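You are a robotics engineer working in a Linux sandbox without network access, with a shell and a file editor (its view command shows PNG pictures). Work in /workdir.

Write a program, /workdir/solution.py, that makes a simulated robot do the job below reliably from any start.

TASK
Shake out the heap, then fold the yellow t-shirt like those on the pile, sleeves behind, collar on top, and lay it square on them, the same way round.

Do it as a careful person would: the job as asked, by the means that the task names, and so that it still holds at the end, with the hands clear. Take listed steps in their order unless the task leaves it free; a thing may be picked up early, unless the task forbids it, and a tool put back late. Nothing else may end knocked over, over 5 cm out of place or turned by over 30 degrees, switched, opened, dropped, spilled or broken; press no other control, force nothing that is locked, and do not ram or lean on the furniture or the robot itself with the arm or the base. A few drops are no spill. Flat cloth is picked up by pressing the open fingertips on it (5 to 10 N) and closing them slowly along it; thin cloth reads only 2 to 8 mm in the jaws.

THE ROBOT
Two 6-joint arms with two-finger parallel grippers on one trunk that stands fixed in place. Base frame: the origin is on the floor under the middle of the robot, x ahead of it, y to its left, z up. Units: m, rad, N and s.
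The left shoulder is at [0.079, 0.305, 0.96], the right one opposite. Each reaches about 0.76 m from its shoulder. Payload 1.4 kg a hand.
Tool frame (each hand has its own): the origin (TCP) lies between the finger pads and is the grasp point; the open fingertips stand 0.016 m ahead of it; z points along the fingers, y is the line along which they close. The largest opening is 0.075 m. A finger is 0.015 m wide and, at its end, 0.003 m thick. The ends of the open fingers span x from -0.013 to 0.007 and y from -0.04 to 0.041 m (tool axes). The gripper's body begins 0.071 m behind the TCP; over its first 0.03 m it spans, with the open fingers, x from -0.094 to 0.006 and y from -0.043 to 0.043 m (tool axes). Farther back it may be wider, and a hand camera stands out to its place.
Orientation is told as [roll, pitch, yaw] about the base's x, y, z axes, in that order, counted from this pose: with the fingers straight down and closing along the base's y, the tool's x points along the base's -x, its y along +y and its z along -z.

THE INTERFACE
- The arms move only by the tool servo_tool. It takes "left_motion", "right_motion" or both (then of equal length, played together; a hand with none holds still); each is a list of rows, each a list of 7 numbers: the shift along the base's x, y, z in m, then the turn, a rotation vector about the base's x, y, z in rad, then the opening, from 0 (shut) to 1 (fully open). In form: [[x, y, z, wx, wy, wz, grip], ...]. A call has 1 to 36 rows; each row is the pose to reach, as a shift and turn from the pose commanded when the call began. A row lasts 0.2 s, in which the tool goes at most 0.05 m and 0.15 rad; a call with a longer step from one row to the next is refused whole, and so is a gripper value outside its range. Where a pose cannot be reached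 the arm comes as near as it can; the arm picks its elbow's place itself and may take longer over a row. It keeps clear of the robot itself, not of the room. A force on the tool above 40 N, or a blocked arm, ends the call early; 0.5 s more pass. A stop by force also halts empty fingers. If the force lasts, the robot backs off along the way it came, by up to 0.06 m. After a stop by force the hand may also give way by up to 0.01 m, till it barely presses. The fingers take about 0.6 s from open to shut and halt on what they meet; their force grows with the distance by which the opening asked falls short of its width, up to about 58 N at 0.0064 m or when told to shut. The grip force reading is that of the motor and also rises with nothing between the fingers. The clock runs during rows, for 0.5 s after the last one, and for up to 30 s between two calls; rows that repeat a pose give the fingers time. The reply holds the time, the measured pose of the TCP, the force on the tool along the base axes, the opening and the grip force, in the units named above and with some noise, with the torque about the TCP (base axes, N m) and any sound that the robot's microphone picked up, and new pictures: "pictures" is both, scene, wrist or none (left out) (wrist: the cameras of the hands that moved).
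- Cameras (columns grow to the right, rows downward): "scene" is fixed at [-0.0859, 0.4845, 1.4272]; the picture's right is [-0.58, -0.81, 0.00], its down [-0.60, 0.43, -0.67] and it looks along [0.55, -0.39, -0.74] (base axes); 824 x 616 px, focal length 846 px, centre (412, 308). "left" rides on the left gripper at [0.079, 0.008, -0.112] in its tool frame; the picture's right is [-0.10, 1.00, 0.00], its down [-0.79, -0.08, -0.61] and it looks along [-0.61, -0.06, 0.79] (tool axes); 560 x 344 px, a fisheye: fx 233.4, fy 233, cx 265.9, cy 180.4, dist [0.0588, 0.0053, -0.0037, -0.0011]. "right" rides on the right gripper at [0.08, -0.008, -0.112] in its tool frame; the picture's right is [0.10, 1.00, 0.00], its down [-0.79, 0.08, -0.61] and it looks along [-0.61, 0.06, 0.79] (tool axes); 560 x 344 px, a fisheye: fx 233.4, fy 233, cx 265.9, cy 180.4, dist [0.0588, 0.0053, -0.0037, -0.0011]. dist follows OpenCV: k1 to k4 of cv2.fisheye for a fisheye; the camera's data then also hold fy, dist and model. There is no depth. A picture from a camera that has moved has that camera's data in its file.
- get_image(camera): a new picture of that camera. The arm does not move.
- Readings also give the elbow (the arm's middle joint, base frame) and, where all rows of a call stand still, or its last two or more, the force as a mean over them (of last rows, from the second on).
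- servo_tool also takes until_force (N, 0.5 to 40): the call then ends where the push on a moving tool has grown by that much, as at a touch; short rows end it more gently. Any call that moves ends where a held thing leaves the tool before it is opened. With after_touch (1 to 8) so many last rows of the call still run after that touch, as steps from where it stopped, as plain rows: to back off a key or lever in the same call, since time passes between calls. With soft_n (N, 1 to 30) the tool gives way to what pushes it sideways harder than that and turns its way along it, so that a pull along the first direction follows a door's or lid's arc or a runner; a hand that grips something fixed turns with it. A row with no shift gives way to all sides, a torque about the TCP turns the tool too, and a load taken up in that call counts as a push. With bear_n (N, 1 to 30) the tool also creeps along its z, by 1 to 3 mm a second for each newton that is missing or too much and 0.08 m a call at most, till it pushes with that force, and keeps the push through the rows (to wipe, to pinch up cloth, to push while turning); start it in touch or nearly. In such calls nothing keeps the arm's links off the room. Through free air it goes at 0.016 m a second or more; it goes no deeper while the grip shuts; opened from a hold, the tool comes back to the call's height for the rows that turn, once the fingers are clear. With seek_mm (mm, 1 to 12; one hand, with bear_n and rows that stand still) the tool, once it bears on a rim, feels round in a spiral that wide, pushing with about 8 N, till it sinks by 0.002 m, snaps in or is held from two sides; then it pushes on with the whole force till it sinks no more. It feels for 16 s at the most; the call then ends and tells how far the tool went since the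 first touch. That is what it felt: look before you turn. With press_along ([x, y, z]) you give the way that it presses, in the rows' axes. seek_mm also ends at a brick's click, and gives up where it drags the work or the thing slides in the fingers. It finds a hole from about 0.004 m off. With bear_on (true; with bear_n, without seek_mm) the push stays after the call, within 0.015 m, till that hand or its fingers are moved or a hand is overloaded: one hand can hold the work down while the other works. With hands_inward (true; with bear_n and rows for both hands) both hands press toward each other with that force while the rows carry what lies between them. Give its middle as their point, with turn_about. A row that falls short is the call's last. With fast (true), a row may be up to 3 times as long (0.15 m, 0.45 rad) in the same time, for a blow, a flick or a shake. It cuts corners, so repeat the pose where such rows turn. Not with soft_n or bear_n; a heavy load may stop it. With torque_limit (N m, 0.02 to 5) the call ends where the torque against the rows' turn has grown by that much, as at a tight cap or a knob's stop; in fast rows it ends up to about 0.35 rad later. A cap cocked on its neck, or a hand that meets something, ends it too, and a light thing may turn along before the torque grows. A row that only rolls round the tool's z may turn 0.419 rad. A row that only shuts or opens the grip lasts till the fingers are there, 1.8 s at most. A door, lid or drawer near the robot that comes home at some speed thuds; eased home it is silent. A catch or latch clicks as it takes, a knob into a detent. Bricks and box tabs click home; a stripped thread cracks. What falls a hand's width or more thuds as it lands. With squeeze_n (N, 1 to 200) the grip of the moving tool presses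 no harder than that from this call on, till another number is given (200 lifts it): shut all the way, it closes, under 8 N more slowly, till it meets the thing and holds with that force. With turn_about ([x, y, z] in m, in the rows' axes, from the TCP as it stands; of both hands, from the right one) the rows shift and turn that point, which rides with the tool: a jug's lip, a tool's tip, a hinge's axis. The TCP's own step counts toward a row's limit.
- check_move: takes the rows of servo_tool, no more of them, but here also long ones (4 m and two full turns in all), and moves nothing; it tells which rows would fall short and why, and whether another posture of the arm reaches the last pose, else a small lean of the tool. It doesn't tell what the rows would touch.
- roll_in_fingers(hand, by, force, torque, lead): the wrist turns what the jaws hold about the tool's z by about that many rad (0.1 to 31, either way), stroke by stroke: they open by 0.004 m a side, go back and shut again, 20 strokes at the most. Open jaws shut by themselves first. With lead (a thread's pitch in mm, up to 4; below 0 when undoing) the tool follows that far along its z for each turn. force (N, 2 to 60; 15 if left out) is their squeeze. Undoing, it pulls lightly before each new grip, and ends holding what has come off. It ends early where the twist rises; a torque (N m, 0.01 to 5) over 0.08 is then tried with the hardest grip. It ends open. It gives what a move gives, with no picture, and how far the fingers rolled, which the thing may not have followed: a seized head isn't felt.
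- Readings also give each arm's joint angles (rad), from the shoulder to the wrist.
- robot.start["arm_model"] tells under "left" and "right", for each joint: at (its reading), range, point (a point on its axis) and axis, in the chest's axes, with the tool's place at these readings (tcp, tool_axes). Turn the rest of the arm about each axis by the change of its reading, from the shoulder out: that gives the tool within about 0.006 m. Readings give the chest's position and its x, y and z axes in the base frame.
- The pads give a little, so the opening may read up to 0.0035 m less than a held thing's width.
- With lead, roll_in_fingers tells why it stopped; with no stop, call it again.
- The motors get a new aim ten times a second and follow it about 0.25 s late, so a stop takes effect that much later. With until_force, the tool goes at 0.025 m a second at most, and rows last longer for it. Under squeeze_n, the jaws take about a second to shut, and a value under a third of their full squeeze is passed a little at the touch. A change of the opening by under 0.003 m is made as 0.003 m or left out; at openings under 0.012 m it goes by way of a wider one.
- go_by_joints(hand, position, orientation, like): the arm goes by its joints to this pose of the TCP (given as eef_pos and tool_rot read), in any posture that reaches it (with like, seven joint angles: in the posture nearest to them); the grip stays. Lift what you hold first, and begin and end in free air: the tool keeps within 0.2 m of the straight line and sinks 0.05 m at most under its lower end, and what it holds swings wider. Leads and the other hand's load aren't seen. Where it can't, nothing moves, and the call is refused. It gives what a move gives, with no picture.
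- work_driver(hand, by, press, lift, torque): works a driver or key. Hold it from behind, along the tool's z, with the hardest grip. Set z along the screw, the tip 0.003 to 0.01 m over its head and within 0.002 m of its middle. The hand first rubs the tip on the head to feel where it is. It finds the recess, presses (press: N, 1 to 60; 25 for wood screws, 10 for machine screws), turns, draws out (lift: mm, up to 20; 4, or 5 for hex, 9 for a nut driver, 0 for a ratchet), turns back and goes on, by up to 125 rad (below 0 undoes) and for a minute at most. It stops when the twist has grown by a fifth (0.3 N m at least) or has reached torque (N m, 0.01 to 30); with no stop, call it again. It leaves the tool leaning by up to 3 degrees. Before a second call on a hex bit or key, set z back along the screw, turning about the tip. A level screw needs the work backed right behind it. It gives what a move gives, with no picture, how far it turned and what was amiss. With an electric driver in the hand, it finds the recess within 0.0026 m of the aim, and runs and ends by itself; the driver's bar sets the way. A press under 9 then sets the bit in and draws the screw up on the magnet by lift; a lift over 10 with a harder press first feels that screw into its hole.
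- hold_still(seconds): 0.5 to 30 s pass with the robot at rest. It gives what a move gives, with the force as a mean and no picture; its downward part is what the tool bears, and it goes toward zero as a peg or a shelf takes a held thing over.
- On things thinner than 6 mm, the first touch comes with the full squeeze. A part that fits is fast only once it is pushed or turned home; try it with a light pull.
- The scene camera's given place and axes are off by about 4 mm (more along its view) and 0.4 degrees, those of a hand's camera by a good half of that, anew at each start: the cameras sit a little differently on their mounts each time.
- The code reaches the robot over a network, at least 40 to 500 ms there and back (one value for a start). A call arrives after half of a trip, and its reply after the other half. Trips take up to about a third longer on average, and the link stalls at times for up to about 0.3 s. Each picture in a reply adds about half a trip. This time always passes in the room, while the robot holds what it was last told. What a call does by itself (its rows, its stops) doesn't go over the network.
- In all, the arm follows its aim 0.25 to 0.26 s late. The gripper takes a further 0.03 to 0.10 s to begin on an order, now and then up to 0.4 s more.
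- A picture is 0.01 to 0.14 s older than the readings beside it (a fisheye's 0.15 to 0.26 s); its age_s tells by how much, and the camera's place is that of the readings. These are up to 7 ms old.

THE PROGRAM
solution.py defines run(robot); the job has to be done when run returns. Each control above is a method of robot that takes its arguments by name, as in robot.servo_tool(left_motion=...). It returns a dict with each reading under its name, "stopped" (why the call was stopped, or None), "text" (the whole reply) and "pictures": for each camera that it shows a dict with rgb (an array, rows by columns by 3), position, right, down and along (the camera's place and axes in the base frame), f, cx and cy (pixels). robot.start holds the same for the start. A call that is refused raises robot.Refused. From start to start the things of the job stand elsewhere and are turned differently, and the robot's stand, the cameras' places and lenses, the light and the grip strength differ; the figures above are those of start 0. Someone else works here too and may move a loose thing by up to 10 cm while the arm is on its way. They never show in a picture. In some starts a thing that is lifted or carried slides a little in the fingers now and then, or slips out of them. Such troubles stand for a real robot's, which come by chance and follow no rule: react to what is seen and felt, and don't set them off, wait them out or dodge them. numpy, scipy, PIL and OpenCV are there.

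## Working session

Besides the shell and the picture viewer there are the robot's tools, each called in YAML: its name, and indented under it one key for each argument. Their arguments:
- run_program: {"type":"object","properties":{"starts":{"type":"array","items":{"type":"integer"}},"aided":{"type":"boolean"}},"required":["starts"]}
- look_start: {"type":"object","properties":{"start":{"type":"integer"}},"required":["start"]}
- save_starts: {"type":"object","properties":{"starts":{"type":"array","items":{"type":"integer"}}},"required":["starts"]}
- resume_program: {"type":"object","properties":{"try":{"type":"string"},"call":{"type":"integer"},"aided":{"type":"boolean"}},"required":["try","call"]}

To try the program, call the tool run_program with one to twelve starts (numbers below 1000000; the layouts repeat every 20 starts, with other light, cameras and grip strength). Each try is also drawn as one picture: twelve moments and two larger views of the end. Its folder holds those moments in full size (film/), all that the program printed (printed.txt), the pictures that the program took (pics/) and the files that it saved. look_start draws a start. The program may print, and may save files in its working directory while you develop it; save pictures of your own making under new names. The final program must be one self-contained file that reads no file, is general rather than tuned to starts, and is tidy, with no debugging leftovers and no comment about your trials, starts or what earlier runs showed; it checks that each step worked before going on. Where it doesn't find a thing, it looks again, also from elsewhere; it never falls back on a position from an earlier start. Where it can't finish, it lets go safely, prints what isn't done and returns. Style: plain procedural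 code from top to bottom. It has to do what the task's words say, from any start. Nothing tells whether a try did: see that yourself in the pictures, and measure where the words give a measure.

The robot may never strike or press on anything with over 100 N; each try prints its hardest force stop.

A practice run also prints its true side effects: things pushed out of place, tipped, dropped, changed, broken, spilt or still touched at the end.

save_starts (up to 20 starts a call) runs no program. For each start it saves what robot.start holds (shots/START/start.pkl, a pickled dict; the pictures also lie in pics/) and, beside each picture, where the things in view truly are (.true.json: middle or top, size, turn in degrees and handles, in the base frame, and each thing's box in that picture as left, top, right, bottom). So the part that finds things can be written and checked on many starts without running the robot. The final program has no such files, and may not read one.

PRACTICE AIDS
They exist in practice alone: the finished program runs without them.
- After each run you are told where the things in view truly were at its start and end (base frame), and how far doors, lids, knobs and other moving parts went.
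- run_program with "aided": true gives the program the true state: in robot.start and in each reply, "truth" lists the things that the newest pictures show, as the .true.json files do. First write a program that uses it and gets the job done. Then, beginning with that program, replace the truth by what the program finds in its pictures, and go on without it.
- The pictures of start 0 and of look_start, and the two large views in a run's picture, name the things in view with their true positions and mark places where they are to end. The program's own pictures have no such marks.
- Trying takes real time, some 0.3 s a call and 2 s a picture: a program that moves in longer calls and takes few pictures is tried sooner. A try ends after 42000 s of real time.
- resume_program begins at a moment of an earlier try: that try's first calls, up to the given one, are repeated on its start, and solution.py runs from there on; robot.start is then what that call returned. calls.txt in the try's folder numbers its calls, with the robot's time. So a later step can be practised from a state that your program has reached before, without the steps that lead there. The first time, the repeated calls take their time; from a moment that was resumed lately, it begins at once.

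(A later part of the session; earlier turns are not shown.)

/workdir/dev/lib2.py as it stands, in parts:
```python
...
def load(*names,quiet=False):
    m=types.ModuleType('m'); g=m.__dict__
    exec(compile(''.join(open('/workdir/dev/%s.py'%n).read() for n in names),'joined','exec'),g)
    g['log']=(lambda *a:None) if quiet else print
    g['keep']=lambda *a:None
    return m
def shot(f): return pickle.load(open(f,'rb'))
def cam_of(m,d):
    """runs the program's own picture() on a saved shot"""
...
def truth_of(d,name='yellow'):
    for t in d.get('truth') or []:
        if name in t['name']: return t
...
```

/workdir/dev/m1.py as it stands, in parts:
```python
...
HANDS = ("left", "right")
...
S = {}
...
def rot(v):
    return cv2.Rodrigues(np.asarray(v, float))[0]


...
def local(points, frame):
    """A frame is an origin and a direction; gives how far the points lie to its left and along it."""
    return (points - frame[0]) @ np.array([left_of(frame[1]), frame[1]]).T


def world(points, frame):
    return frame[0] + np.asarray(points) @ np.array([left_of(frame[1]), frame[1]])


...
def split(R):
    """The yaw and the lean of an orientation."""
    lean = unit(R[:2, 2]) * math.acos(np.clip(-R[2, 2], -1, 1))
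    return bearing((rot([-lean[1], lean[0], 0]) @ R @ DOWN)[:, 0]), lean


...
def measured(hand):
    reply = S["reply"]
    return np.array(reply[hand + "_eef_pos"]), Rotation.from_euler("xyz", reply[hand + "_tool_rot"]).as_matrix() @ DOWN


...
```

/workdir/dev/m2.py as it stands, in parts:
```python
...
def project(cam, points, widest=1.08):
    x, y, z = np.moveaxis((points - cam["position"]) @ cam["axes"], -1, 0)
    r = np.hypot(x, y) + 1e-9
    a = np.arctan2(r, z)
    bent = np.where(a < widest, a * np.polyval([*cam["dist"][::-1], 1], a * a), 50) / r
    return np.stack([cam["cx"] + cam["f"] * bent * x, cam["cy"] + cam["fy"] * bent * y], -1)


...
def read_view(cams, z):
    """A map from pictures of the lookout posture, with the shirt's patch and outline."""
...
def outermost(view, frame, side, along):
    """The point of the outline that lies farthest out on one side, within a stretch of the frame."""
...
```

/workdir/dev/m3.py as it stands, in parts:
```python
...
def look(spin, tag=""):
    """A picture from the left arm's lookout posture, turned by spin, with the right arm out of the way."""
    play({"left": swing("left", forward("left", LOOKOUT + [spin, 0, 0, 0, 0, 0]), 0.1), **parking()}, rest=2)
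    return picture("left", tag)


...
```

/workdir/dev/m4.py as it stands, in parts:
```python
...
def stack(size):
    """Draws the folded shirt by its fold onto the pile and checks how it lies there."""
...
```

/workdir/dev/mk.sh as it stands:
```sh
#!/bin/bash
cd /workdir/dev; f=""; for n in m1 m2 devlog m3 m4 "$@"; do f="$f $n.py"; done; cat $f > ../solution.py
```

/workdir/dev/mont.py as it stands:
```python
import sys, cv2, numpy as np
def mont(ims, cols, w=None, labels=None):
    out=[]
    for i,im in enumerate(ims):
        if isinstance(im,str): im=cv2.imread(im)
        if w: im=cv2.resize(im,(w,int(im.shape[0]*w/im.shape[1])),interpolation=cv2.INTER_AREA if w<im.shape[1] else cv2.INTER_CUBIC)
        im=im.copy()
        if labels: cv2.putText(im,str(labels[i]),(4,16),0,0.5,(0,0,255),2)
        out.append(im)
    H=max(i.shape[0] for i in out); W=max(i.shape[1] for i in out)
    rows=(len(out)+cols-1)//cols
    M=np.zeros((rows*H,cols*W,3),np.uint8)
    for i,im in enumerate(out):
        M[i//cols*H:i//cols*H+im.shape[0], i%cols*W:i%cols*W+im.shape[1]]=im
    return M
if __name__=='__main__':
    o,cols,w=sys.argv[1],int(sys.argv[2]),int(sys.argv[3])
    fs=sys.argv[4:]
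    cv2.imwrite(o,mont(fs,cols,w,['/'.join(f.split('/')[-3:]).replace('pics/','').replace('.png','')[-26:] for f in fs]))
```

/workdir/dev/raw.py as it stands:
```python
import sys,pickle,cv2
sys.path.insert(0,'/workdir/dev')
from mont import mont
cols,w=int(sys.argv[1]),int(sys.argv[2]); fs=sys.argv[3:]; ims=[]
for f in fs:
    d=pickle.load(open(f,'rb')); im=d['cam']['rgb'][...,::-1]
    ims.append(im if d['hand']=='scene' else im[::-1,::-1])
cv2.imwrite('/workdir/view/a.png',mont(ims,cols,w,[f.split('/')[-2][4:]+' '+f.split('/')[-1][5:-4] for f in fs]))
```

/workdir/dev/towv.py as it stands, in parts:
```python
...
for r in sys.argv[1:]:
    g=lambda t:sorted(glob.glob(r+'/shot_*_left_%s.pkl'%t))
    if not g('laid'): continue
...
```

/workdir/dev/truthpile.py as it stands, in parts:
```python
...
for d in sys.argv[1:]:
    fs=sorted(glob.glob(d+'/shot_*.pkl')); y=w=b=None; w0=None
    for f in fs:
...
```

View /workdir/view/b.png

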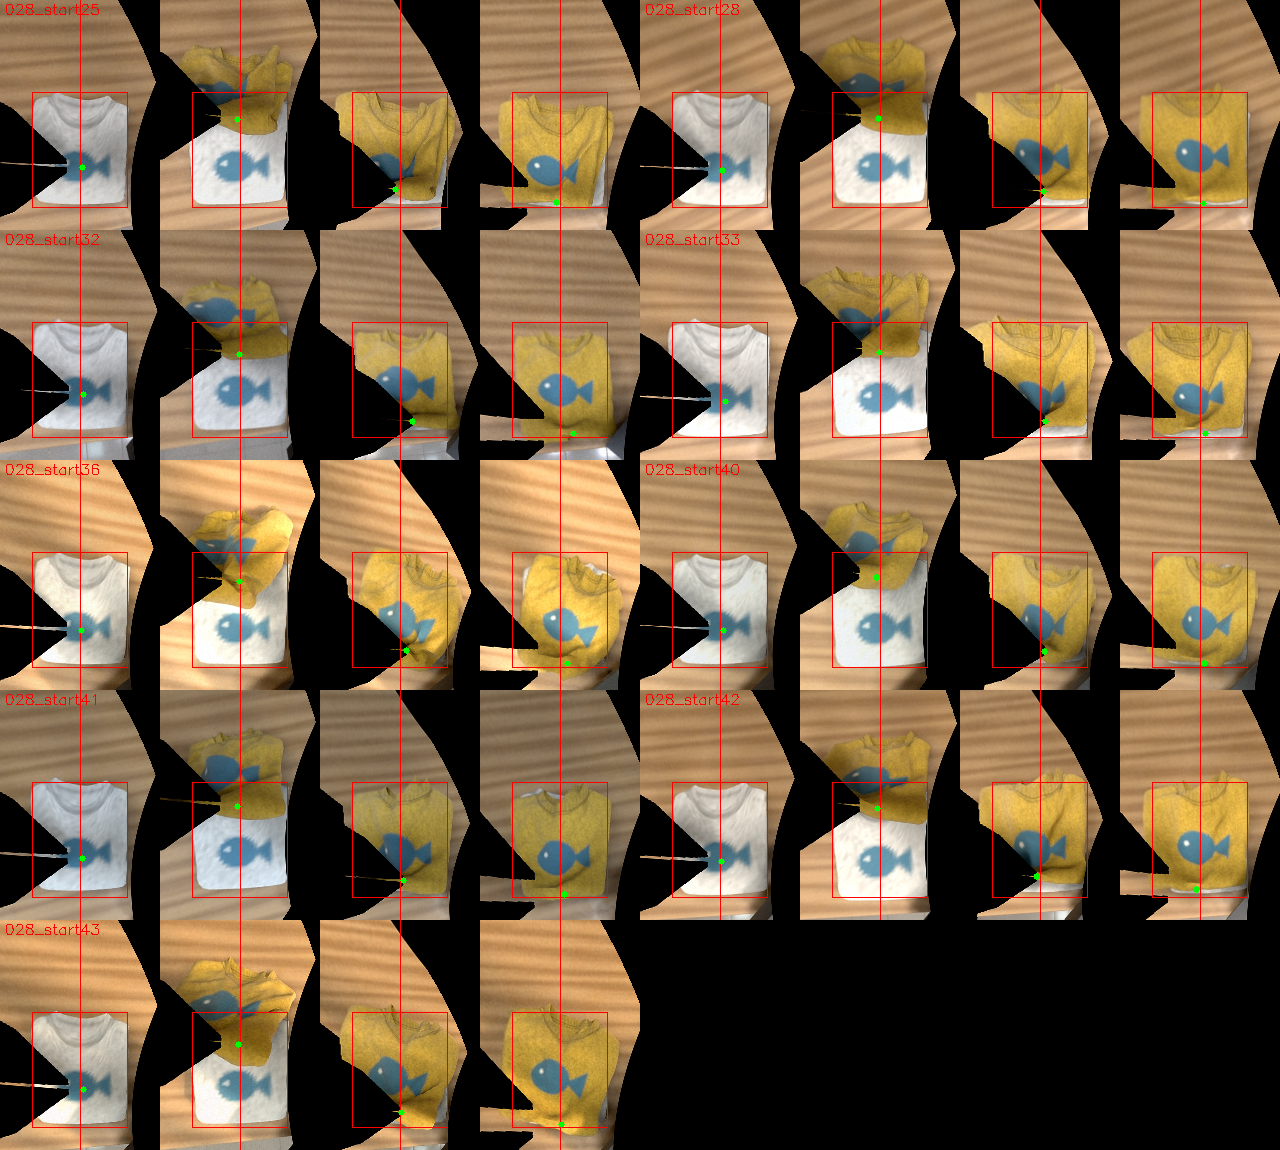

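View /workdir/view/a.png

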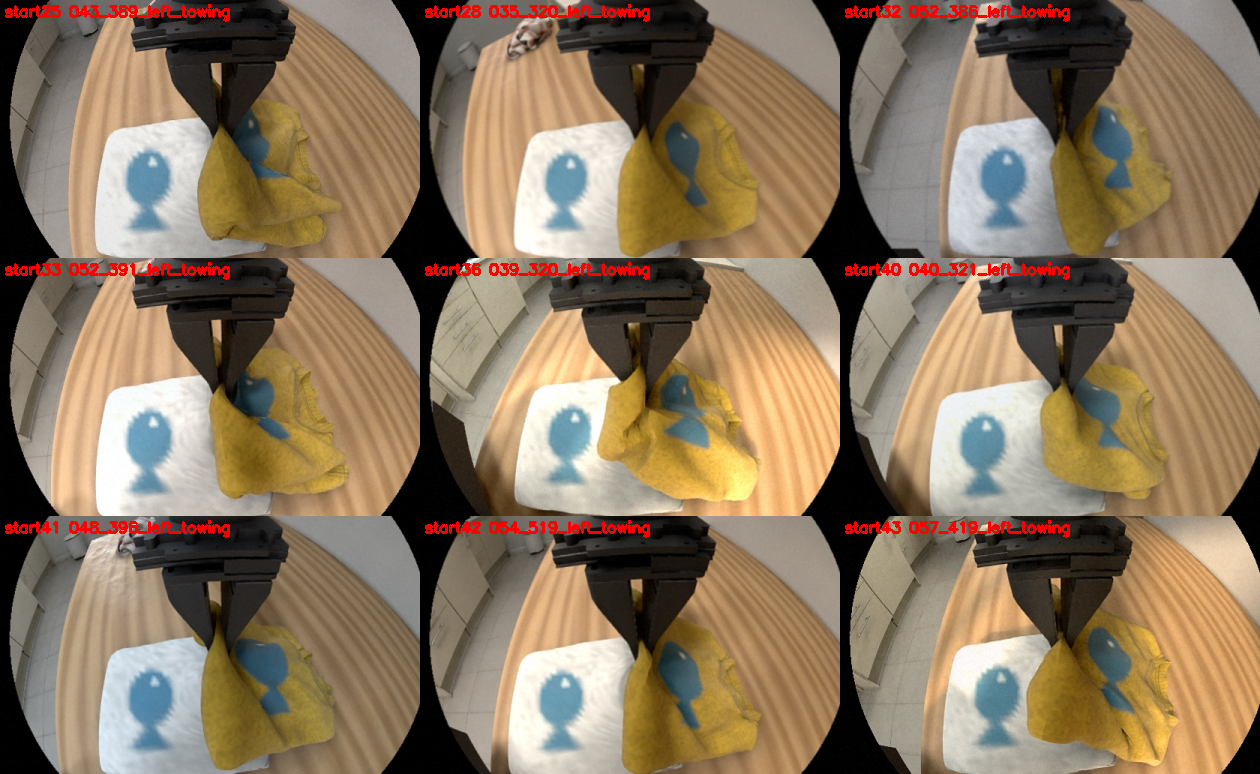

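```bash
cd /workdir; python3 dev/raw.py 3 420 runs/028_*/shot_*left_pinched.pkl; for s in 36 42 43; do echo == $s; sed -n '/MOVE tow/,$p' runs/028_start$s/log.txt | cut -c1-210 | grep -v "^SNAP\|^FINAL\|folded"; done
```

```text
== 36
MOVE tow
PINCH left (array([0.562, 0.237]), array([-0.961, -0.275])) (-1.2827652916296022, array([-0.027, -0.227])) r 0.491 opening 0.070
  t=301.7 (14s) left to [0.547 0.234 0.817] y-1.3 [-0.  -0.2] err [-0.001  0.001  0.   ] [ 0.006 -0.003  0.01 ] F [-10.4, 0.6, 0.0] open 0.0699   
shift left [-0.002 -0.018] agree 0.95
eps [-0.021  0.031 -0.01 ]
  t=303.6 (37s) left to [0.545 0.216 0.753] y-1.3 [-0.  -0.2] err [0.    0.001 0.007] [ 0.002  0.002 -0.006] F [0.6, 0.3, 11.9] open 0.0696   
  t=309.9 (204s) left to [0.511 0.207 0.753] y-1.3 [-0.  -0.2] err [0.009 0.001 0.007] [ 0.002 -0.031 -0.01 ] F [-1.9, 1.6, 12.6] open 0.0067   
  t=317.9 (366s) left to [0.143 0.771 0.79 ] y1.9 [0.  0.1] err [-0.     0.001 -0.003] [ 0.012 -0.003 -0.006] F [2.5, 9.6, -2.1] open 0.0056   
  t=320.0 (85s) left to [0.084 0.641 0.871] y2.4 [0. 0.] err [ 0.     0.001 -0.002] [ 0.009 -0.002 -0.008] F [-0.3, 7.5, -0.4] open 0.0056   
EDGES 0.08899999999999997 0.08999999999999997 [0.001 0.057]
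  t=322.6 (77s) left to [0.008 0.525 0.828] y2.4 [0. 0.] err [0.    0.001 0.002] [0.006 0.002 0.009] F [1.5, 1.2, 2.9] open 0.0056   
  t=325.2 (68s) left to [-0.007  0.506  0.941] y2.4 [-0.  0.] err [-0.    -0.001 -0.002] [-0.006 -0.002  0.001] F [1.1, -0.3, -2.8] open 0.0244   
  t=328.8 (11s) left to [0.054 0.66  1.251] y-2.7 [-0.1  0.8] err [-0.002 -0.     0.002] [ 0.     0.01  -0.003] F [0.5, -2.8, -6.3] open 0.007   
  t=328.8 (11s) right to [ 0.38 -0.23  0.98] y0.3 [0. 0.] err [0. 0. 0.] [ 0.    -0.001  0.   ] F [-1.6, -1.1, 0.2] open 0.007   
FOLDED yellow (array([0.052, 0.576]), array([0.68 , 0.733])) score 0.75 print [-0.001 -0.029] 0.003224
FOLDED pale (array([0.05 , 0.597]), array([0.628, 0.778])) score 0.79 print [-0.    -0.035] 0.0032159999999999997
CHECK [-0.101 -0.135] [0.093 0.125]
GAPS [[ 0.025  0.035]
 [-0.013 -0.005]]
== 42
MOVE tow
PINCH left (array([0.542, 0.228]), array([-0.999, -0.035])) (-1.535889741755009, array([-0.09 , -0.003])) r 0.472 opening 0.070
  t=499.0 (12s) left to [0.527 0.231 0.816] y-1.5 [-0.1 -0. ] err [ 0.     0.001 -0.001] [-0.01  -0.003  0.009] F [-0.3, 0.2, 0.1] open 0.0698   
shift left [-0.     0.002] agree 0.96
eps [ 0.016 -0.045  0.016]
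  t=501.7 (20s) left to [0.527 0.233 0.751] y-1.5 [-0.1 -0. ] err [-0.002  0.003  0.007] [ 0.012 -0.001  0.002] F [-0.8, -0.6, 8.8] open 0.0698   
  t=508.2 (157s) left to [0.492 0.232 0.751] y-1.5 [-0.1 -0. ] err [0.005 0.005 0.008] [ 0.024 -0.021 -0.004] F [-2.3, -0.1, 9.5] open 0.0061   
  t=517.0 (186s) left to [0.122 0.692 0.828] y2.0 [0. 0.] err [-0.002  0.003 -0.   ] [-0.002 -0.005 -0.007] F [0.7, 7.0, -0.8] open 0.0052   
  t=519.0 (37s) left to [0.064 0.609 0.871] y2.3 [0. 0.] err [-0.001  0.001  0.001] [-0.005 -0.004 -0.005] F [-1.7, 5.9, -0.8] open 0.0054   
EDGES 0.08699999999999997 0.09049999999999997 [0.006 0.063]
  t=522.7 (48s) left to [-0.04   0.517  0.827] y2.3 [ 0. -0.] err [0.001 0.003 0.002] [ 0.003 -0.004  0.01 ] F [0.8, -1.1, 2.5] open 0.0054   
  t=526.0 (55s) left to [-0.058  0.503  0.94 ] y2.3 [0. 0.] err [ 0.001 -0.001 -0.004] [-0.005 -0.    -0.   ] F [1.9, 0.1, -2.9] open 0.0254   
  t=531.0 (7s) left to [0.017 0.657 1.251] y-2.6 [-0.1  0.8] err [-0.002 -0.001  0.003] [-0.001  0.017  0.001] F [0.0, -0.9, -4.7] open 0.0067   
  t=531.0 (7s) right to [ 0.38 -0.23  0.98] y0.3 [0. 0.] err [-0.001 -0.001 -0.001] [-0.004  0.004 -0.005] F [4.3, 0.6, 0.6] open 0.0076   
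FOLDED yellow (array([0.02 , 0.576]), array([0.734, 0.679])) score 0.79 print [-0.011 -0.031] 0.0029319999999999997
FOLDED pale (array([0.023, 0.564]), array([0.742, 0.671])) score 0.75 print [ 0.003 -0.037] 0.00306
CHECK [-0.105 -0.114] [0.102 0.118]
GAPS [[-0.002 -0.006]
 [ 0.02   0.01 ]]
== 43
MOVE tow
PINCH left (array([0.563, 0.231]), array([-0.993, -0.117])) (-1.4438518154494038, array([-0.063, -0.219])) r 0.492 opening 0.070
  t=401.5 (14s) left to [0.547 0.231 0.817] y-1.4 [-0.1 -0.2] err [-0.001  0.002  0.001] [0.009 0.    0.006] F [-11.4, 1.3, -0.2] open 0.0706   
shift left [-0.01   0.004] agree 0.96
eps [-0.007  0.037  0.015]
  t=403.3 (23s) left to [0.537 0.236 0.751] y-1.5 [-0.1 -0.1] err [-0.001  0.001  0.007] [ 0.003  0.006 -0.002] F [-5.5, -0.2, 11.3] open 0.0702   
  t=409.5 (160s) left to [0.502 0.232 0.751] y-1.5 [-0.1 -0.1] err [0.007 0.002 0.008] [ 0.013 -0.033 -0.005] F [-0.4, -0.4, 12.8] open 0.0078   
  t=417.4 (215s) left to [0.099 0.76  0.791] y1.8 [0. 0.] err [ 0.    -0.001 -0.001] [ 0.001 -0.002 -0.015] F [0.1, 0.7, -2.3] open 0.0043   
  t=419.4 (52s) left to [0.011 0.645 0.871] y2.3 [0. 0.] err [-0.002 -0.    -0.002] [ 0.008 -0.002 -0.014] F [-0.1, 2.3, -1.6] open 0.0043   
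EDGES 0.09099999999999997 0.09299999999999997 [0.002 0.051]
  t=421.8 (57s) left to [-0.091  0.553  0.828] y2.3 [ 0. -0.] err [0.001 0.    0.004] [ 0.005 -0.003  0.008] F [1.4, 0.4, 2.0] open 0.0043   
  t=424.2 (38s) left to [-0.109  0.536  0.944] y2.3 [0. 0.] err [ 0.001 -0.    -0.005] [-0.007 -0.002  0.014] F [-0.4, 1.5, -2.7] open 0.025   
  t=428.1 (6s) left to [-0.031  0.648  1.251] y-2.5 [-0.2  0.7] err [-0.002 -0.001  0.003] [-0.012  0.01  -0.008] F [-1.1, 0.4, 0.7] open 0.0082   
  t=428.1 (6s) right to [ 0.38 -0.23  0.98] y0.3 [0. 0.] err [ 0.001 -0.     0.001] [-0.003 -0.004 -0.002] F [-4.8, -0.7, -2.4] open 0.0086   
FOLDED yellow (array([-0.031,  0.604]), array([0.877, 0.481])) score 0.93 print [-0.    -0.023] 0.003424
FOLDED pale (array([-0.026,  0.604]), array([0.759, 0.651])) score 0.82 print [-0.004 -0.035] 0.0034479999999999997
CHECK [-0.106 -0.124] [0.122 0.128]
GAPS [[0.021 0.021]
 [0.02  0.017]]
```

View /workdir/view/a.png

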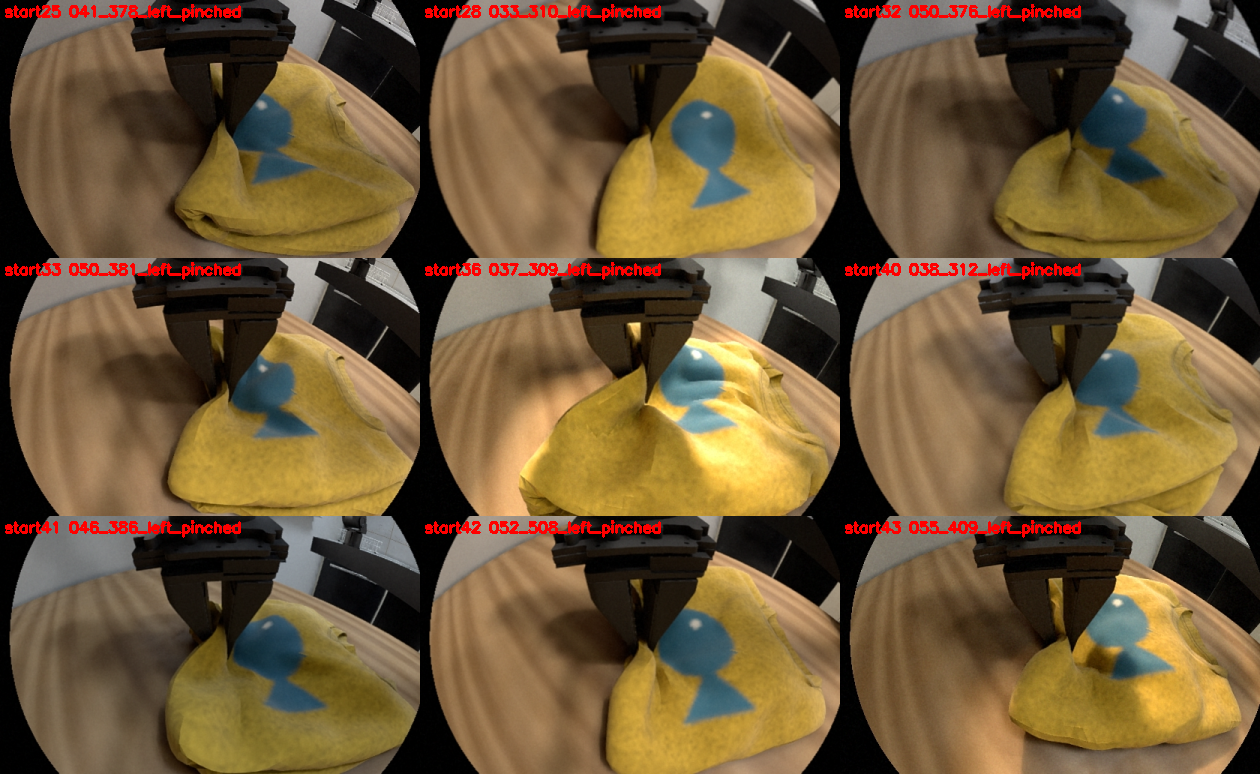

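```bash
cd /workdir/dev; cat x_tow.py; cat > x_ping.py <<'EOF'


def run(robot):
    S.update(robot=robot, reply=robot.start, grip={h: 1.0 for h in HANDS}, pile=None, weight=np.eye(3) / 0.05 ** 2, evidence=np.zeros(3))
    S["origin"] = {h: measured(h) for h in HANDS}
    print("begin", time.strftime("%H:%M:%S"))
    look(0.3, "ping"); look(0.0, "ping")
    print("end", time.strftime("%H:%M:%S"))
EOF
./mk.sh x_ping; head -5 ../runs/028_start40/calls.txt
```

```text
def run(robot):
    S.update(robot=robot, reply=robot.start, grip={"left": 0.1, "right": 0.1}, limit=1e9, steps=1,
             weight=np.array([[21398., 3522., -13123.], [3522., 29907., -2011.], [-13123., -2011., 14535.]]), evidence=np.array([-533.5, 1200., 508.7]))
    S["origin"] = {h: measured(h) for h in HANDS}
    S["pile"] = (np.array([0.018, 0.651]), np.array([0.869, 0.495]))
    size = [0.204, 0.23]
    try:
        view = read_view([picture("left", "flipped")], TABLE_Z + 0.015)
        folded = find_folded(view, "yellow", np.pi + np.arange(-1, 1.01, 0.1))
        edge = world([0, ends_at(view, folded, 0)[0]], folded)
        roll = wrap(bearing(folded[1]) + np.pi / 2 - azimuth("left", edge))
        pinch(view, {"left": (edge, folded[1])}, 0.052, rolls={"left": roll}, doubt=0.02)
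        snap("left", "pinched")
        tow(-folded[1], S["pile"])
        snap("scene", "towing")
        set_down(S["pile"], size)
        snap("left", "released"); snap("scene", "released")
        view = overview("final", PILE_Z + 0.015, spin_for(S["pile"][0]))
    except Exception:
        import traceback
        log(traceback.format_exc())
1 3.8 s servo_tool
2 3.9 s get_image
3 8.0 s servo_tool
4 8.1 s get_image
5 9.8 s servo_tool
```

resume_program:
  try: "028_start40"
  call: 1
  aided: true

```text
start 40: the program ran to its end; ended at 7 s after 4 calls; force stops 0; side effects: none; picture: runs/029_start40/film.png
truly, at the start (base frame, m): yellow t-shirt middle [0.317, 0.342, 0.767], its own corners (two of the hem, then the upper outer ends) [[0.336, 0.289, 0.742], [0.386, 0.355, 0.742], [0.398, 0.397, 0.741], [0.277, 0.26, 0.741]], the middle of its top edge [0.285, 0.442, 0.749], 20% lying open; folded white t-shirt middle [0.078, 0.584, 0.771], turned -43.0 degrees; folded blue t-shirt middle [0.082, 0.595, 0.75], turned -46.0 degrees
truly, at the end (base frame, m): yellow t-shirt middle [0.317, 0.342, 0.767], its own corners (two of the hem, then the upper outer ends) [[0.336, 0.289, 0.742], [0.386, 0.355, 0.742], [0.398, 0.397, 0.741], [0.277, 0.26, 0.741]], the middle of its top edge [0.285, 0.442, 0.749], 20% lying open
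begin 16:56:09
end 16:56:19
```

resume_program:
  try: "028_start41"
  call: 1
  aided: true

```text
start 41: the program ran to its end; ended at 8 s after 4 calls; force stops 0; side effects: none; picture: runs/030_start41/film.png
truly, at the start (base frame, m): yellow t-shirt middle [0.314, 0.372, 0.767], its own corners (two of the hem, then the upper outer ends) [[0.301, 0.428, 0.742], [0.244, 0.367, 0.742], [0.228, 0.327, 0.741], [0.363, 0.45, 0.741]], the middle of its top edge [0.335, 0.27, 0.749], 20% lying open; folded white t-shirt middle [0.046, 0.622, 0.771], turned -60.0 degrees
truly, at the end (base frame, m): yellow t-shirt middle [0.314, 0.372, 0.767], its own corners (two of the hem, then the upper outer ends) [[0.301, 0.428, 0.742], [0.244, 0.367, 0.742], [0.228, 0.327, 0.741], [0.363, 0.45, 0.741]], the middle of its top edge [0.335, 0.27, 0.749], 20% lying open
begin 16:57:11
end 16:57:24
```

```bash
cd /workdir; cat dev/sides.py; python3 dev/sides.py runs/028_start{25,28,32,33,36,40,41,42,43} | cut -c1-230
```

```text
"""sides.py runs...: edges of the shirt in its frame after each fold, true neck / sleeves / corners in the same frame"""
import sys; sys.path.insert(0,'/workdir/dev')
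from lib2 import *
import re
m=load('m1','m2',quiet=True)
for r in sys.argv[1:]:
    fs=sorted(glob.glob(r+'/shot_*_side.pkl'))
    if not fs: continue
    first=[f for f in sorted(glob.glob(r+'/shot_*after_hem.pkl')) if f<fs[0]][-1]
    d=shot(first); v0=m.read_view([cam_of(m,d)],0.744)
    hem=m.find_hem(v0,m.find_tips(v0),0.4); fr=m.square_up(v0,hem[0],(1,-1))
    flat=(v0,fr); side=1
    for k,f in enumerate([first]+fs):
        d=shot(f); v=m.read_view([cam_of(m,d)],0.744)
        if k:
            if k==3: flat=(pv,fr); side=-1
            fr=m.follow(*flat,v,side)
        pv=v
        t=truth_of(d)
        e=lambda s:' '.join('%4.0f'%(1000*s*m.outermost(v,fr,s,(w-0.006,w+0.006))[0]) for w in (0.025,0.1,0.2,0.25,0.3,0.35,0.38))
        tr=np.array(t['own_corners']+[t['neck']]) if t else np.zeros((5,3))
        print(r[-7:],k,'L',e(1),'| R',e(-1),'|',' '.join('(%.0f,%.0f,%.0f)'%(*(1000*m.local(p[:2],fr)),1000*(p[2]-0.74)) for p in tr),'top %.0f'%(1000*((t or {}).get('top_z',0)-0.74)),'dir %.2f'%m.bearing(fr[1]))Traceback (most recent call last):
  File "/workdir/dev/sides.py", line 11, in <module>
    hem=m.find_hem(v0,m.find_tips(v0),0.4); fr=m.square_up(v0,hem[0],(1,-1))
  File "joined", line 519, in find_hem
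TypeError: 'float' object is not iterable
```

```bash
cd /workdir; cat > dev/sidev.py <<'EOF'
"""sidev.py runs... -> every view during the side folds"""
import sys; sys.path.insert(0,'/workdir/dev')
from lib2 import *
import final
m=final.m
def rect(cam,turn,fr,z,hu,hw,step):
    pts=m.world(np.stack(np.meshgrid(-np.arange(-hu,hu,step),-np.arange(-hw,hw,step)),-1),fr)
    P=(np.dstack([pts,np.full(pts.shape[:2],z)])-cam['tcp'])@m.rot(cam['axes']@turn)+cam['tcp']
    pix=m.project(cam,P).astype(np.float32)
    return np.ascontiguousarray(cv2.remap(cam['rgb'],pix[...,0],pix[...,1],cv2.INTER_CUBIC)[...,::-1]), (lambda q:(int((hu-q[0])/step),int((hw-q[1])/step)))
rows=[]
for r in sys.argv[1:]:
    g=lambda t:sorted(glob.glob(r+'/shot_*_left_%s.pkl'%t))
    if not g('side'): continue
    allf=sorted(glob.glob(r+'/shot_*.pkl')); row=[]
    for f in g('side')[-4:]:
        d=shot(f); nxt=[x for x in allf if x>f]; fr=shot(nxt[0])['frame'] if nxt else d['frame']
        im,P=rect(cam_of(m,d),d['eps'],(m.world([0,0.21],fr),fr[1]),0.75,0.24,0.235,0.0015)
        cv2.rectangle(im,P((0.0945,0.215)),P((-0.0945,-0.21)),(0,0,255),1); row.append(im)
    while len(row)<4: row.append(np.zeros_like(row[0]))
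    row=np.hstack(row); cv2.putText(row,r.split('/')[-1],(4,14),0,0.5,(0,0,255),1); rows.append(row)
cv2.imwrite('/workdir/view/a.png',np.vstack(rows))
EOF
python3 dev/sidev.py runs/028_start{25,33,40,41,42}
```

```text
(no output)
```

View /workdir/view/a.png

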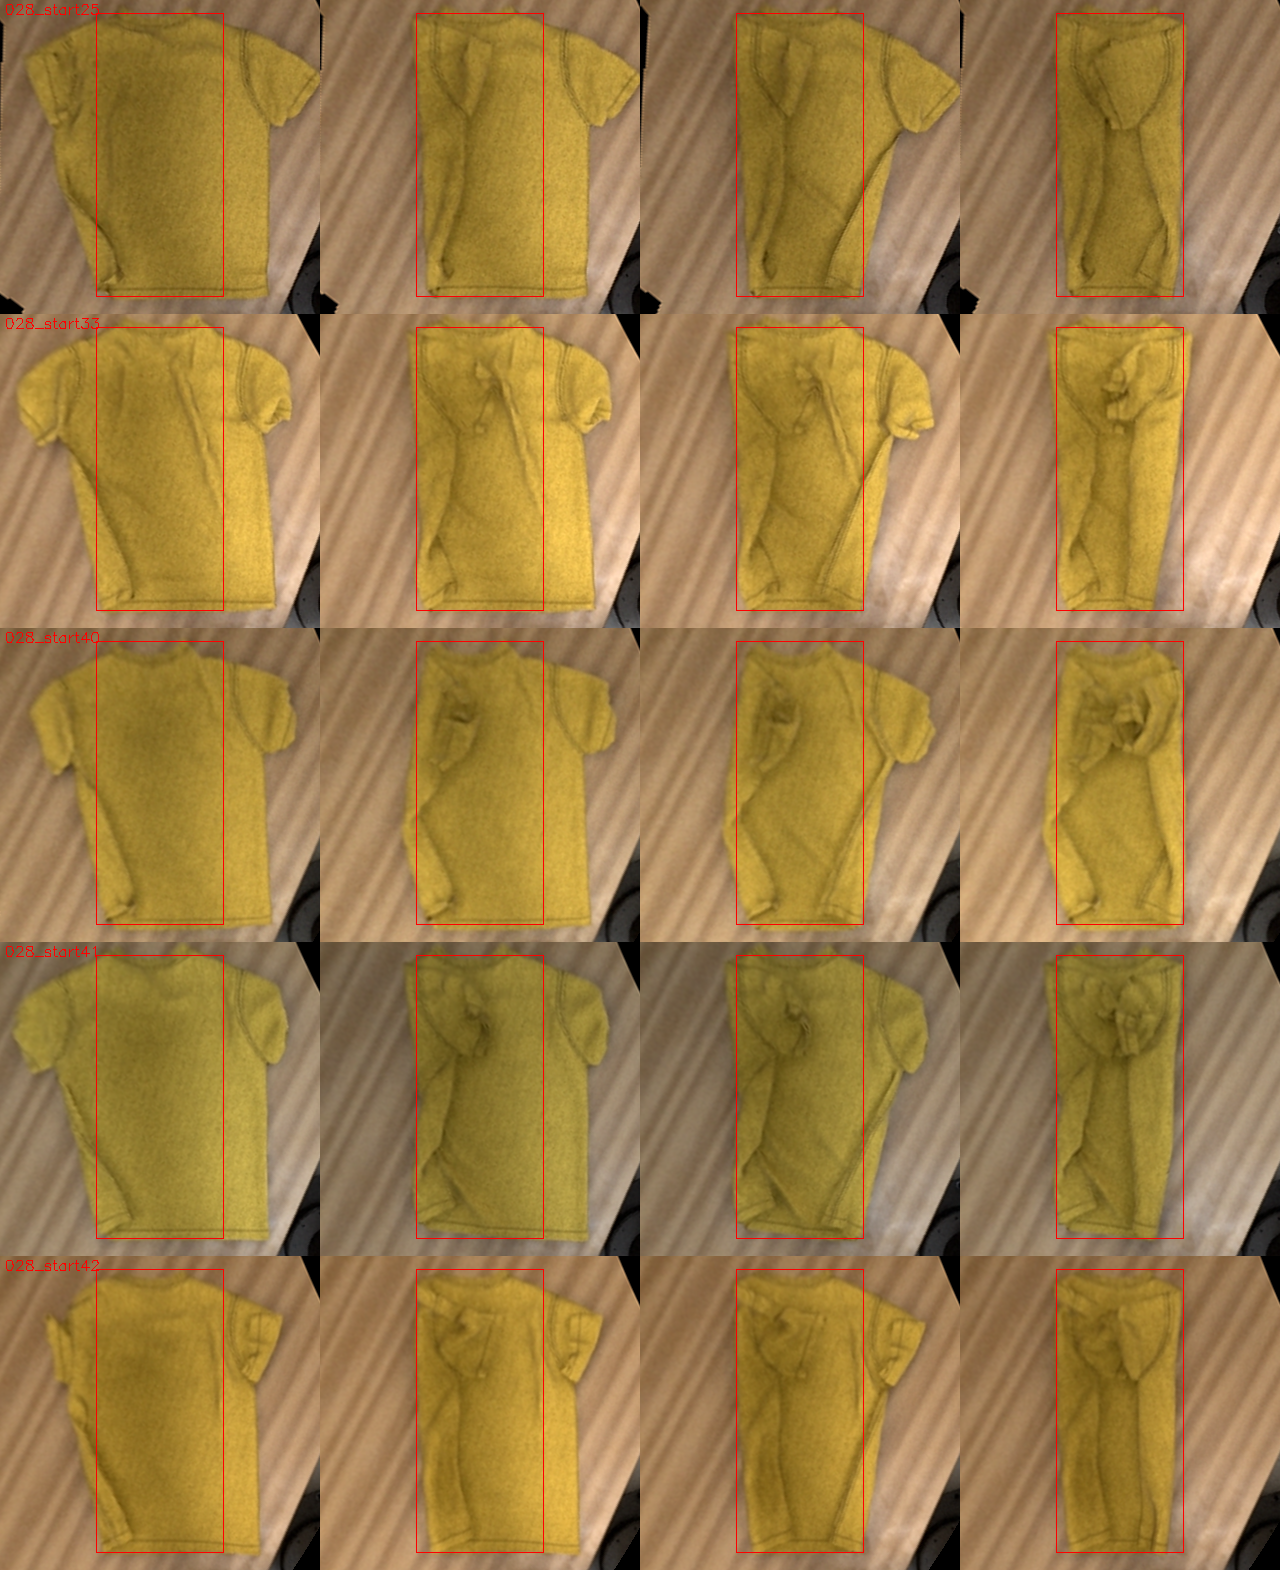

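```bash
cd /workdir; cat > dev/sides.py <<'EOF'
"""sides.py runs...: edges of the shirt in its frame after each fold, true neck / sleeves / corners in the same frame"""
import sys; sys.path.insert(0,'/workdir/dev')
from lib2 import *
m=load('m1','m2',quiet=True)
for r in sys.argv[1:]:
    allf=sorted(glob.glob(r+'/shot_*.pkl'))
    for i,f in enumerate(allf):
        if not f.endswith(('_side.pkl','_half.pkl')): continue
        d=shot(f); half=f.endswith('half.pkl'); fr=d['frame'] if half or i+1==len(allf) else shot(allf[i+1])['frame']
        v=m.read_view([cam_of(m,d)],0.755 if half else 0.744); t=truth_of(d)
        def e(s):
            out=[]
            for w in (0.025,0.1,0.17,0.2,0.25,0.3,0.35,0.38):
                try: out.append('%4.0f'%(1000*s*m.outermost(v,fr,s,(w-0.006,w+0.006))[0]))
                except m.Trouble: out.append('   .')
            return ' '.join(out)
        tr=np.array(t['own_corners']+[t['neck']]) if t else np.zeros((5,3)); L=m.local(tr[:,:2],fr)
        print(r[-2:],'H' if half else 's','L',e(1),'| R',e(-1),'|',' '.join('(%.0f,%.0f)'%(*(1000*p),) for p in L),'top %.0f'%(1000*((t or {}).get('top_z',0)-0.74)),'hem-neck %.0f'%(1000*(L[:2,0].mean()-L[4,0])))
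EOF
python3 dev/sides.py runs/028_start{25,28,32,33,36,40,41,42,43} runs/027_start{24,31,34,37} | cut -c1-230
```

```text
25 s L  105  130  157  162  165  191  208  190 | R  161  163  164  164  166  228  232  186 | (-161,2) (55,28) (156,354) (-236,332) (3,416) top 29 hem-neck -56
25 s L   84   88   90   91   92   97  103  103 | R  159  162  163  163  164  228  230  184 | (-161,2) (48,30) (-14,375) (-236,332) (2,421) top 36 hem-neck -58
25 s L   81   86   89   91   96   98  101  102 | R   94  112  128  136  193  239  211  171 | (-38,20) (45,28) (-14,372) (-234,315) (1,420) top 36 hem-neck 3
25 s L   84   88   91   93   96   99  101  101 | R   83   88   91   91   91   92   98   99 | (-18,28) (49,28) (-14,370) (41,344) (1,420) top 36 hem-neck 15
25 H L    .    .    .  109  106  100   97   89 | R    .    .    .   82   90   97   99   70 | (-9,385) (41,362) (-15,319) (39,297) (-0,369) top 51 hem-neck 16
28 s L   94  116  131  141  184  209  210  163 | R  165  147  153  155  175  180  180  162 | (-163,25) (48,19) (219,333) (-117,323) (-3,413) top 24 hem-neck -55
28 s L   93   94   99  101  101  104  105  106 | R  165  147  152  154  173  179  180  163 | (-165,23) (40,20) (-12,336) (-119,321) (-5,411) top 30 hem-neck -58
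28 s L   93   94  100  101  102  105  104  106 | R  103  110  129  140  174  179  180  161 | (-53,24) (40,20) (-11,335) (-117,321) (-3,411) top 30 hem-neck -4
28 s L   94   95  101  102  102  104  105  106 | R   88   87   90   89   90   92   95   98 | (-51,15) (43,18) (-1,330) (-66,339) (-3,412) top 37 hem-neck -1
28 H L    .    .  104  111  105  102  100   85 | R    .    .   85   86   93   99   98   -2 | (-58,351) (40,376) (-6,282) (-73,287) (-10,361) top 51 hem-neck 1
32 s L  157  159  164  165  168  208  203  196 | R  166  164  163  163  163  199  194  192 | (-166,6) (154,10) (153,336) (-160,344) (4,426) top 32 hem-neck -10
32 s L  106  118  132  137  179  202  202  188 | R  165  163  163  163  164  201  197  192 | (-167,6) (53,27) (153,332) (-165,343) (0,426) top 31 hem-neck -58
32 s L  101  116  114  113  108  110  109  109 | R  166  163  161  162  162  197  194  190 | (-168,9) (37,40) (50,347) (-160,346) (5,426) top 33 hem-neck -71
32 s L   99  116  114  115  108  109  110  108 | R   92  106  121  128  184  186  191  173 | (-35,32) (37,38) (51,344) (-155,330) (4,422) top 32 hem-neck -3
32 s L   99  117  117  115  109  109  107  106 | R   95  117  136  135  126  113   95   86 | (-37,42) (38,33) (50,339) (-59,323) (3,422) top 36 hem-neck -2
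32 s L  100  118  116  114  109  108  108  107 | R   93   96   95   94   92   93   88   81 | (-28,37) (43,33) (52,334) (-51,317) (4,416) top 39 hem-neck 3
32 H L    .    .  113  130  119  110  101   56 | R    .    .   78   86   95   88   69  -41 | (-53,334) (47,363) (54,283) (-45,261) (-5,356) top 61 hem-neck 2
33 s L   98  115  131  137  190  216  217  187 | R  172  169  164  161  157  197  195  181 | (-170,10) (38,26) (188,322) (-172,307) (-4,425) top 35 hem-neck -62
33 s L   95   94   96   97   99  104  110  111 | R  172  169  163  160  157  196  194  181 | (-172,4) (28,31) (-15,330) (-174,301) (-6,420) top 35 hem-neck -67
33 s L   93   93   96   96  100  104  110  111 | R   97  111  125  130  137  199  191  172 | (-34,26) (26,30) (-14,328) (-176,288) (-7,418) top 38 hem-neck 2
33 s L   92   92   95   96   99  104  108  110 | R   52   66   77   81   87   92  102  105 | (-21,29) (28,30) (-18,330) (-14,320) (-1,419) top 38 hem-neck 4
33 H L    .    .   90  118  114  114  117   97 | R    .    .  -30   78   85   95   97   57 | (-5,353) (31,377) (-8,274) (3,276) (8,363) top 48 hem-neck 5
36 s L  103  121  140  151  185  181  186  168 | R  154  159  159  160  160  169  182  158 | (-142,-4) (53,19) (143,300) (-129,361) (1,420) top 28 hem-neck -45
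36 s L  105  123  123  120  113  107   97   93 | R  153  159  160  162  160  170  184  163 | (-142,-4) (52,23) (59,295) (-129,361) (1,420) top 36 hem-neck -46
36 s L  104  120  121  124  115  107   98   90 | R   81  100  120  134  154  173  184  131 | (-15,24) (51,23) (60,296) (-130,346) (-4,418) top 35 hem-neck 22
36 s L  105  121  122  122  115  107   99   90 | R   76   79   88   91   92   96   96   96 | (-13,21) (53,21) (61,293) (-32,375) (-1,419) top 39 hem-neck 21
36 H L    .    .  134  135  122  114   92    . | R    .    .   82   88   93   95   56    . | (8,335) (54,343) (69,253) (-25,314) (5,364) top 50 hem-neck 26
40 s L   92  108  124  130  178  194  187  154 | R  167  162  159  158  157  203  193  175 | (-169,2) (41,25) (157,315) (-176,340) (18,414) top 36 hem-neck -82
40 s L   92  113  118  115  109  103   97   92 | R  165  161  158  158  156  203  193  173 | (-167,2) (40,30) (45,315) (-174,340) (19,415) top 35 hem-neck -82
40 s L   90  111  117  116  110  102   96   91 | R   95  109  120  125  185  201  190  142 | (-36,21) (35,29) (47,314) (-172,319) (17,413) top 33 hem-neck -17
40 s L   90  111  117  116  110  104   97   91 | R   93   96   97   97   93   93   96   93 | (-29,24) (35,29) (48,316) (-21,314) (18,413) top 34 hem-neck -15
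40 H L    .    .  114  109   99   85   71    . | R    .    .  109  107  105  102   76    . | (-19,363) (75,335) (41,251) (-30,257) (15,348) top 46 hem-neck 12
41 s L  104  120  138  146  198  222  219  193 | R  161  160  161  161  160  191  186  180 | (-163,6) (35,30) (193,315) (-148,330) (14,421) top 25 hem-neck -78
41 s L   99  104   99   93  100  106  112  116 | R  160  161  163  162  161  192  186  181 | (-166,3) (27,47) (7,336) (-152,326) (10,418) top 34 hem-neck -79
41 s L   97  104  100   93  101  106  111  115 | R   96  114  129  138  175  192  185  172 | (-47,21) (30,46) (9,335) (-150,312) (8,417) top 34 hem-neck -16
41 s L   96  102   98   92  100  106  112  116 | R   57   71   79   80   81   85   91   93 | (-38,22) (30,44) (21,331) (-32,324) (11,416) top 38 hem-neck -15
41 H L    .    .   93  105  102  104  105   82 | R    .    .   79   82   92   98   95  -22 | (-21,327) (26,370) (12,273) (-39,266) (2,355) top 49 hem-neck 0
42 s L   93  113  128  138  147  165  176  136 | R  148  148  146  146  144  169  183  150 | (-150,-1) (60,12) (176,347) (-140,364) (25,422) top 39 hem-neck -70
42 s L   81   89   93   95   99  102  101   98 | R  148  148  146  146  144  169  183  150 | (-149,-1) (22,21) (-19,362) (-140,364) (23,423) top 45 hem-neck -87
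42 s L   79   87   92   95   98  101  101   99 | R   97  111  119  125  143  174  187  142 | (-47,16) (23,21) (-18,362) (-143,357) (24,423) top 38 hem-neck -35
42 s L   83   90   94   97   99  101  102   97 | R   71   78   81   82   82   85   90   92 | (-23,12) (26,21) (-18,364) (13,364) (20,424) top 38 hem-neck -19
42 H L    .    .  106  103  103   98   84    . | R    .    .   79   80   87   94   68    . | (-9,354) (13,334) (-21,293) (12,291) (15,354) top 43 hem-neck -13
43 s L  108  135  160  162  202  204  199  183 | R  158  160  160  161  162  185  206  202 | (-159,2) (48,42) (169,314) (-170,369) (-4,373) top 34 hem-neck -52
43 s L   79   89   93   95  102  103  114  122 | R  162  161  161  162  160  183  202  198 | (-163,3) (35,45) (57,323) (-168,370) (3,378) top 38 hem-neck -67
43 s L   79   88   96   98  103  106  115  121 | R   95  110  126  135  162  190  207  155 | (-30,24) (33,44) (59,322) (-171,352) (2,383) top 35 hem-neck -1
43 s L   80   88   94   99  101  103  111  118 | R   88   91   98   98   97   92   95   94 | (-29,23) (33,41) (54,319) (3,361) (6,379) top 40 hem-neck -4
43 H L    .    .  106  105  106  109  110   43 | R    .    .   88   89   95  102   81  -21 | (-21,329) (20,306) (56,280) (4,306) (-5,367) top 47 hem-neck 5
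24 s L   96  118  137  145  153  176  187  162 | R  156  155  156  156  169  191  186  156 | (-147,7) (49,26) (129,350) (-166,323) (3,419) top 32 hem-neck -52
24 s L   87   87   79   81   83   85   89   91 | R  156  156  157  156  170  190  185  151 | (-151,3) (49,32) (-6,367) (-164,322) (7,416) top 37 hem-neck -58
24 s L   89   88   79   80   83   85   89   90 | R   83  104  116  118  167  189  184  123 | (-29,18) (49,34) (-6,367) (-163,309) (7,416) top 37 hem-neck 3
24 s L   90   87   78   81   85   86   90   91 | R   84   97   95   95   91   91   88   84 | (-29,22) (49,34) (-1,364) (-15,307) (7,416) top 44 hem-neck 3
24 H L    .    .   82   81   76   78   82   57 | R    .    .  100   99   99   96   90  -36 | (-24,309) (42,300) (-9,325) (-23,266) (0,377) top 52 hem-neck 8
31 s L   92  109  125  132  184  208  207  179 | R  166  163  163  162  161  185  173  169 | (-164,-3) (26,23) (170,305) (-127,323) (1,411) top 29 hem-neck -70
31 s L   62   70   74   76   80   86   90   90 | R  166  163  163  163  162  186  175  171 | (-162,1) (16,42) (-29,324) (-125,327) (2,416) top 30 hem-neck -75
31 s L   60   68   75   78   82   86   89   89 | R   93  100  108  118  168  172  175  149 | (-28,11) (11,40) (-30,320) (-121,311) (-4,413) top 32 hem-neck -5
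31 s L   60   70   77   79   83   86   89   87 | R   90   98  108  110   98   85   69   63 | (-27,15) (13,42) (-30,321) (-53,304) (-5,416) top 35 hem-neck -2
31 H L    .    .   73   77   79   81   81   79 | R    .    .  111  103   90   81   64   57 | (-23,298) (1,250) (-32,277) (-55,261) (-6,372) top 48 hem-neck -5
34 s L   83   95  109  113  159  181  180  164 | R  160  159  161  161  164  205  187  175 | (-159,4) (14,29) (164,322) (-153,323) (5,425) top 34 hem-neck -78
34 s L   84   99  108  105  105  100   92   92 | R  160  159  160  161  163  204  186  175 | (-159,4) (12,33) (12,330) (-153,323) (4,425) top 33 hem-neck -78
34 s L   81   97  108  106  105  100   92   91 | R   79   93  109  122  171  186  182  155 | (-14,32) (10,34) (12,329) (-145,311) (2,424) top 33 hem-neck -3
34 s L   84   99  110  108  107  101   93   92 | R   73   80   87   88   89   89   94   93 | (-4,39) (12,32) (10,328) (-31,327) (5,422) top 42 hem-neck -0
34 H L    .    .  104  102   96   92   89   68 | R    .    .   92   92   91   91   89   76 | (-2,304) (17,291) (10,285) (-36,283) (6,381) top 48 hem-neck 1
37 s L   81   95  108  116  139  181  200  173 | R  162  164  162  161  161  208  202  191 | (-164,-3) (2,26) (168,335) (-178,339) (14,414) top 32 hem-neck -94
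37 s L   72   77   79   77   77   80   82   80 | R  163  164  162  161  159  206  198  191 | (-165,-1) (-7,32) (13,360) (-174,342) (15,415) top 33 hem-neck -102
37 s L   70   77   81   79   80   82   84   82 | R  100  107  122  129  193  199  197  155 | (-41,13) (-11,35) (17,359) (-170,322) (16,415) top 32 hem-neck -42
37 s L   69   75   79   79   80   82   82   80 | R   92   95   98   98   95   95  104  105 | (-37,22) (-12,35) (21,360) (-27,319) (16,415) top 40 hem-neck -41
37 H L    .    .   89   84   84   82   78   70 | R    .    .   88   92   95  103  106   52 | (-35,289) (2,292) (19,314) (-28,274) (14,370) top 59 hem-neck -30
```

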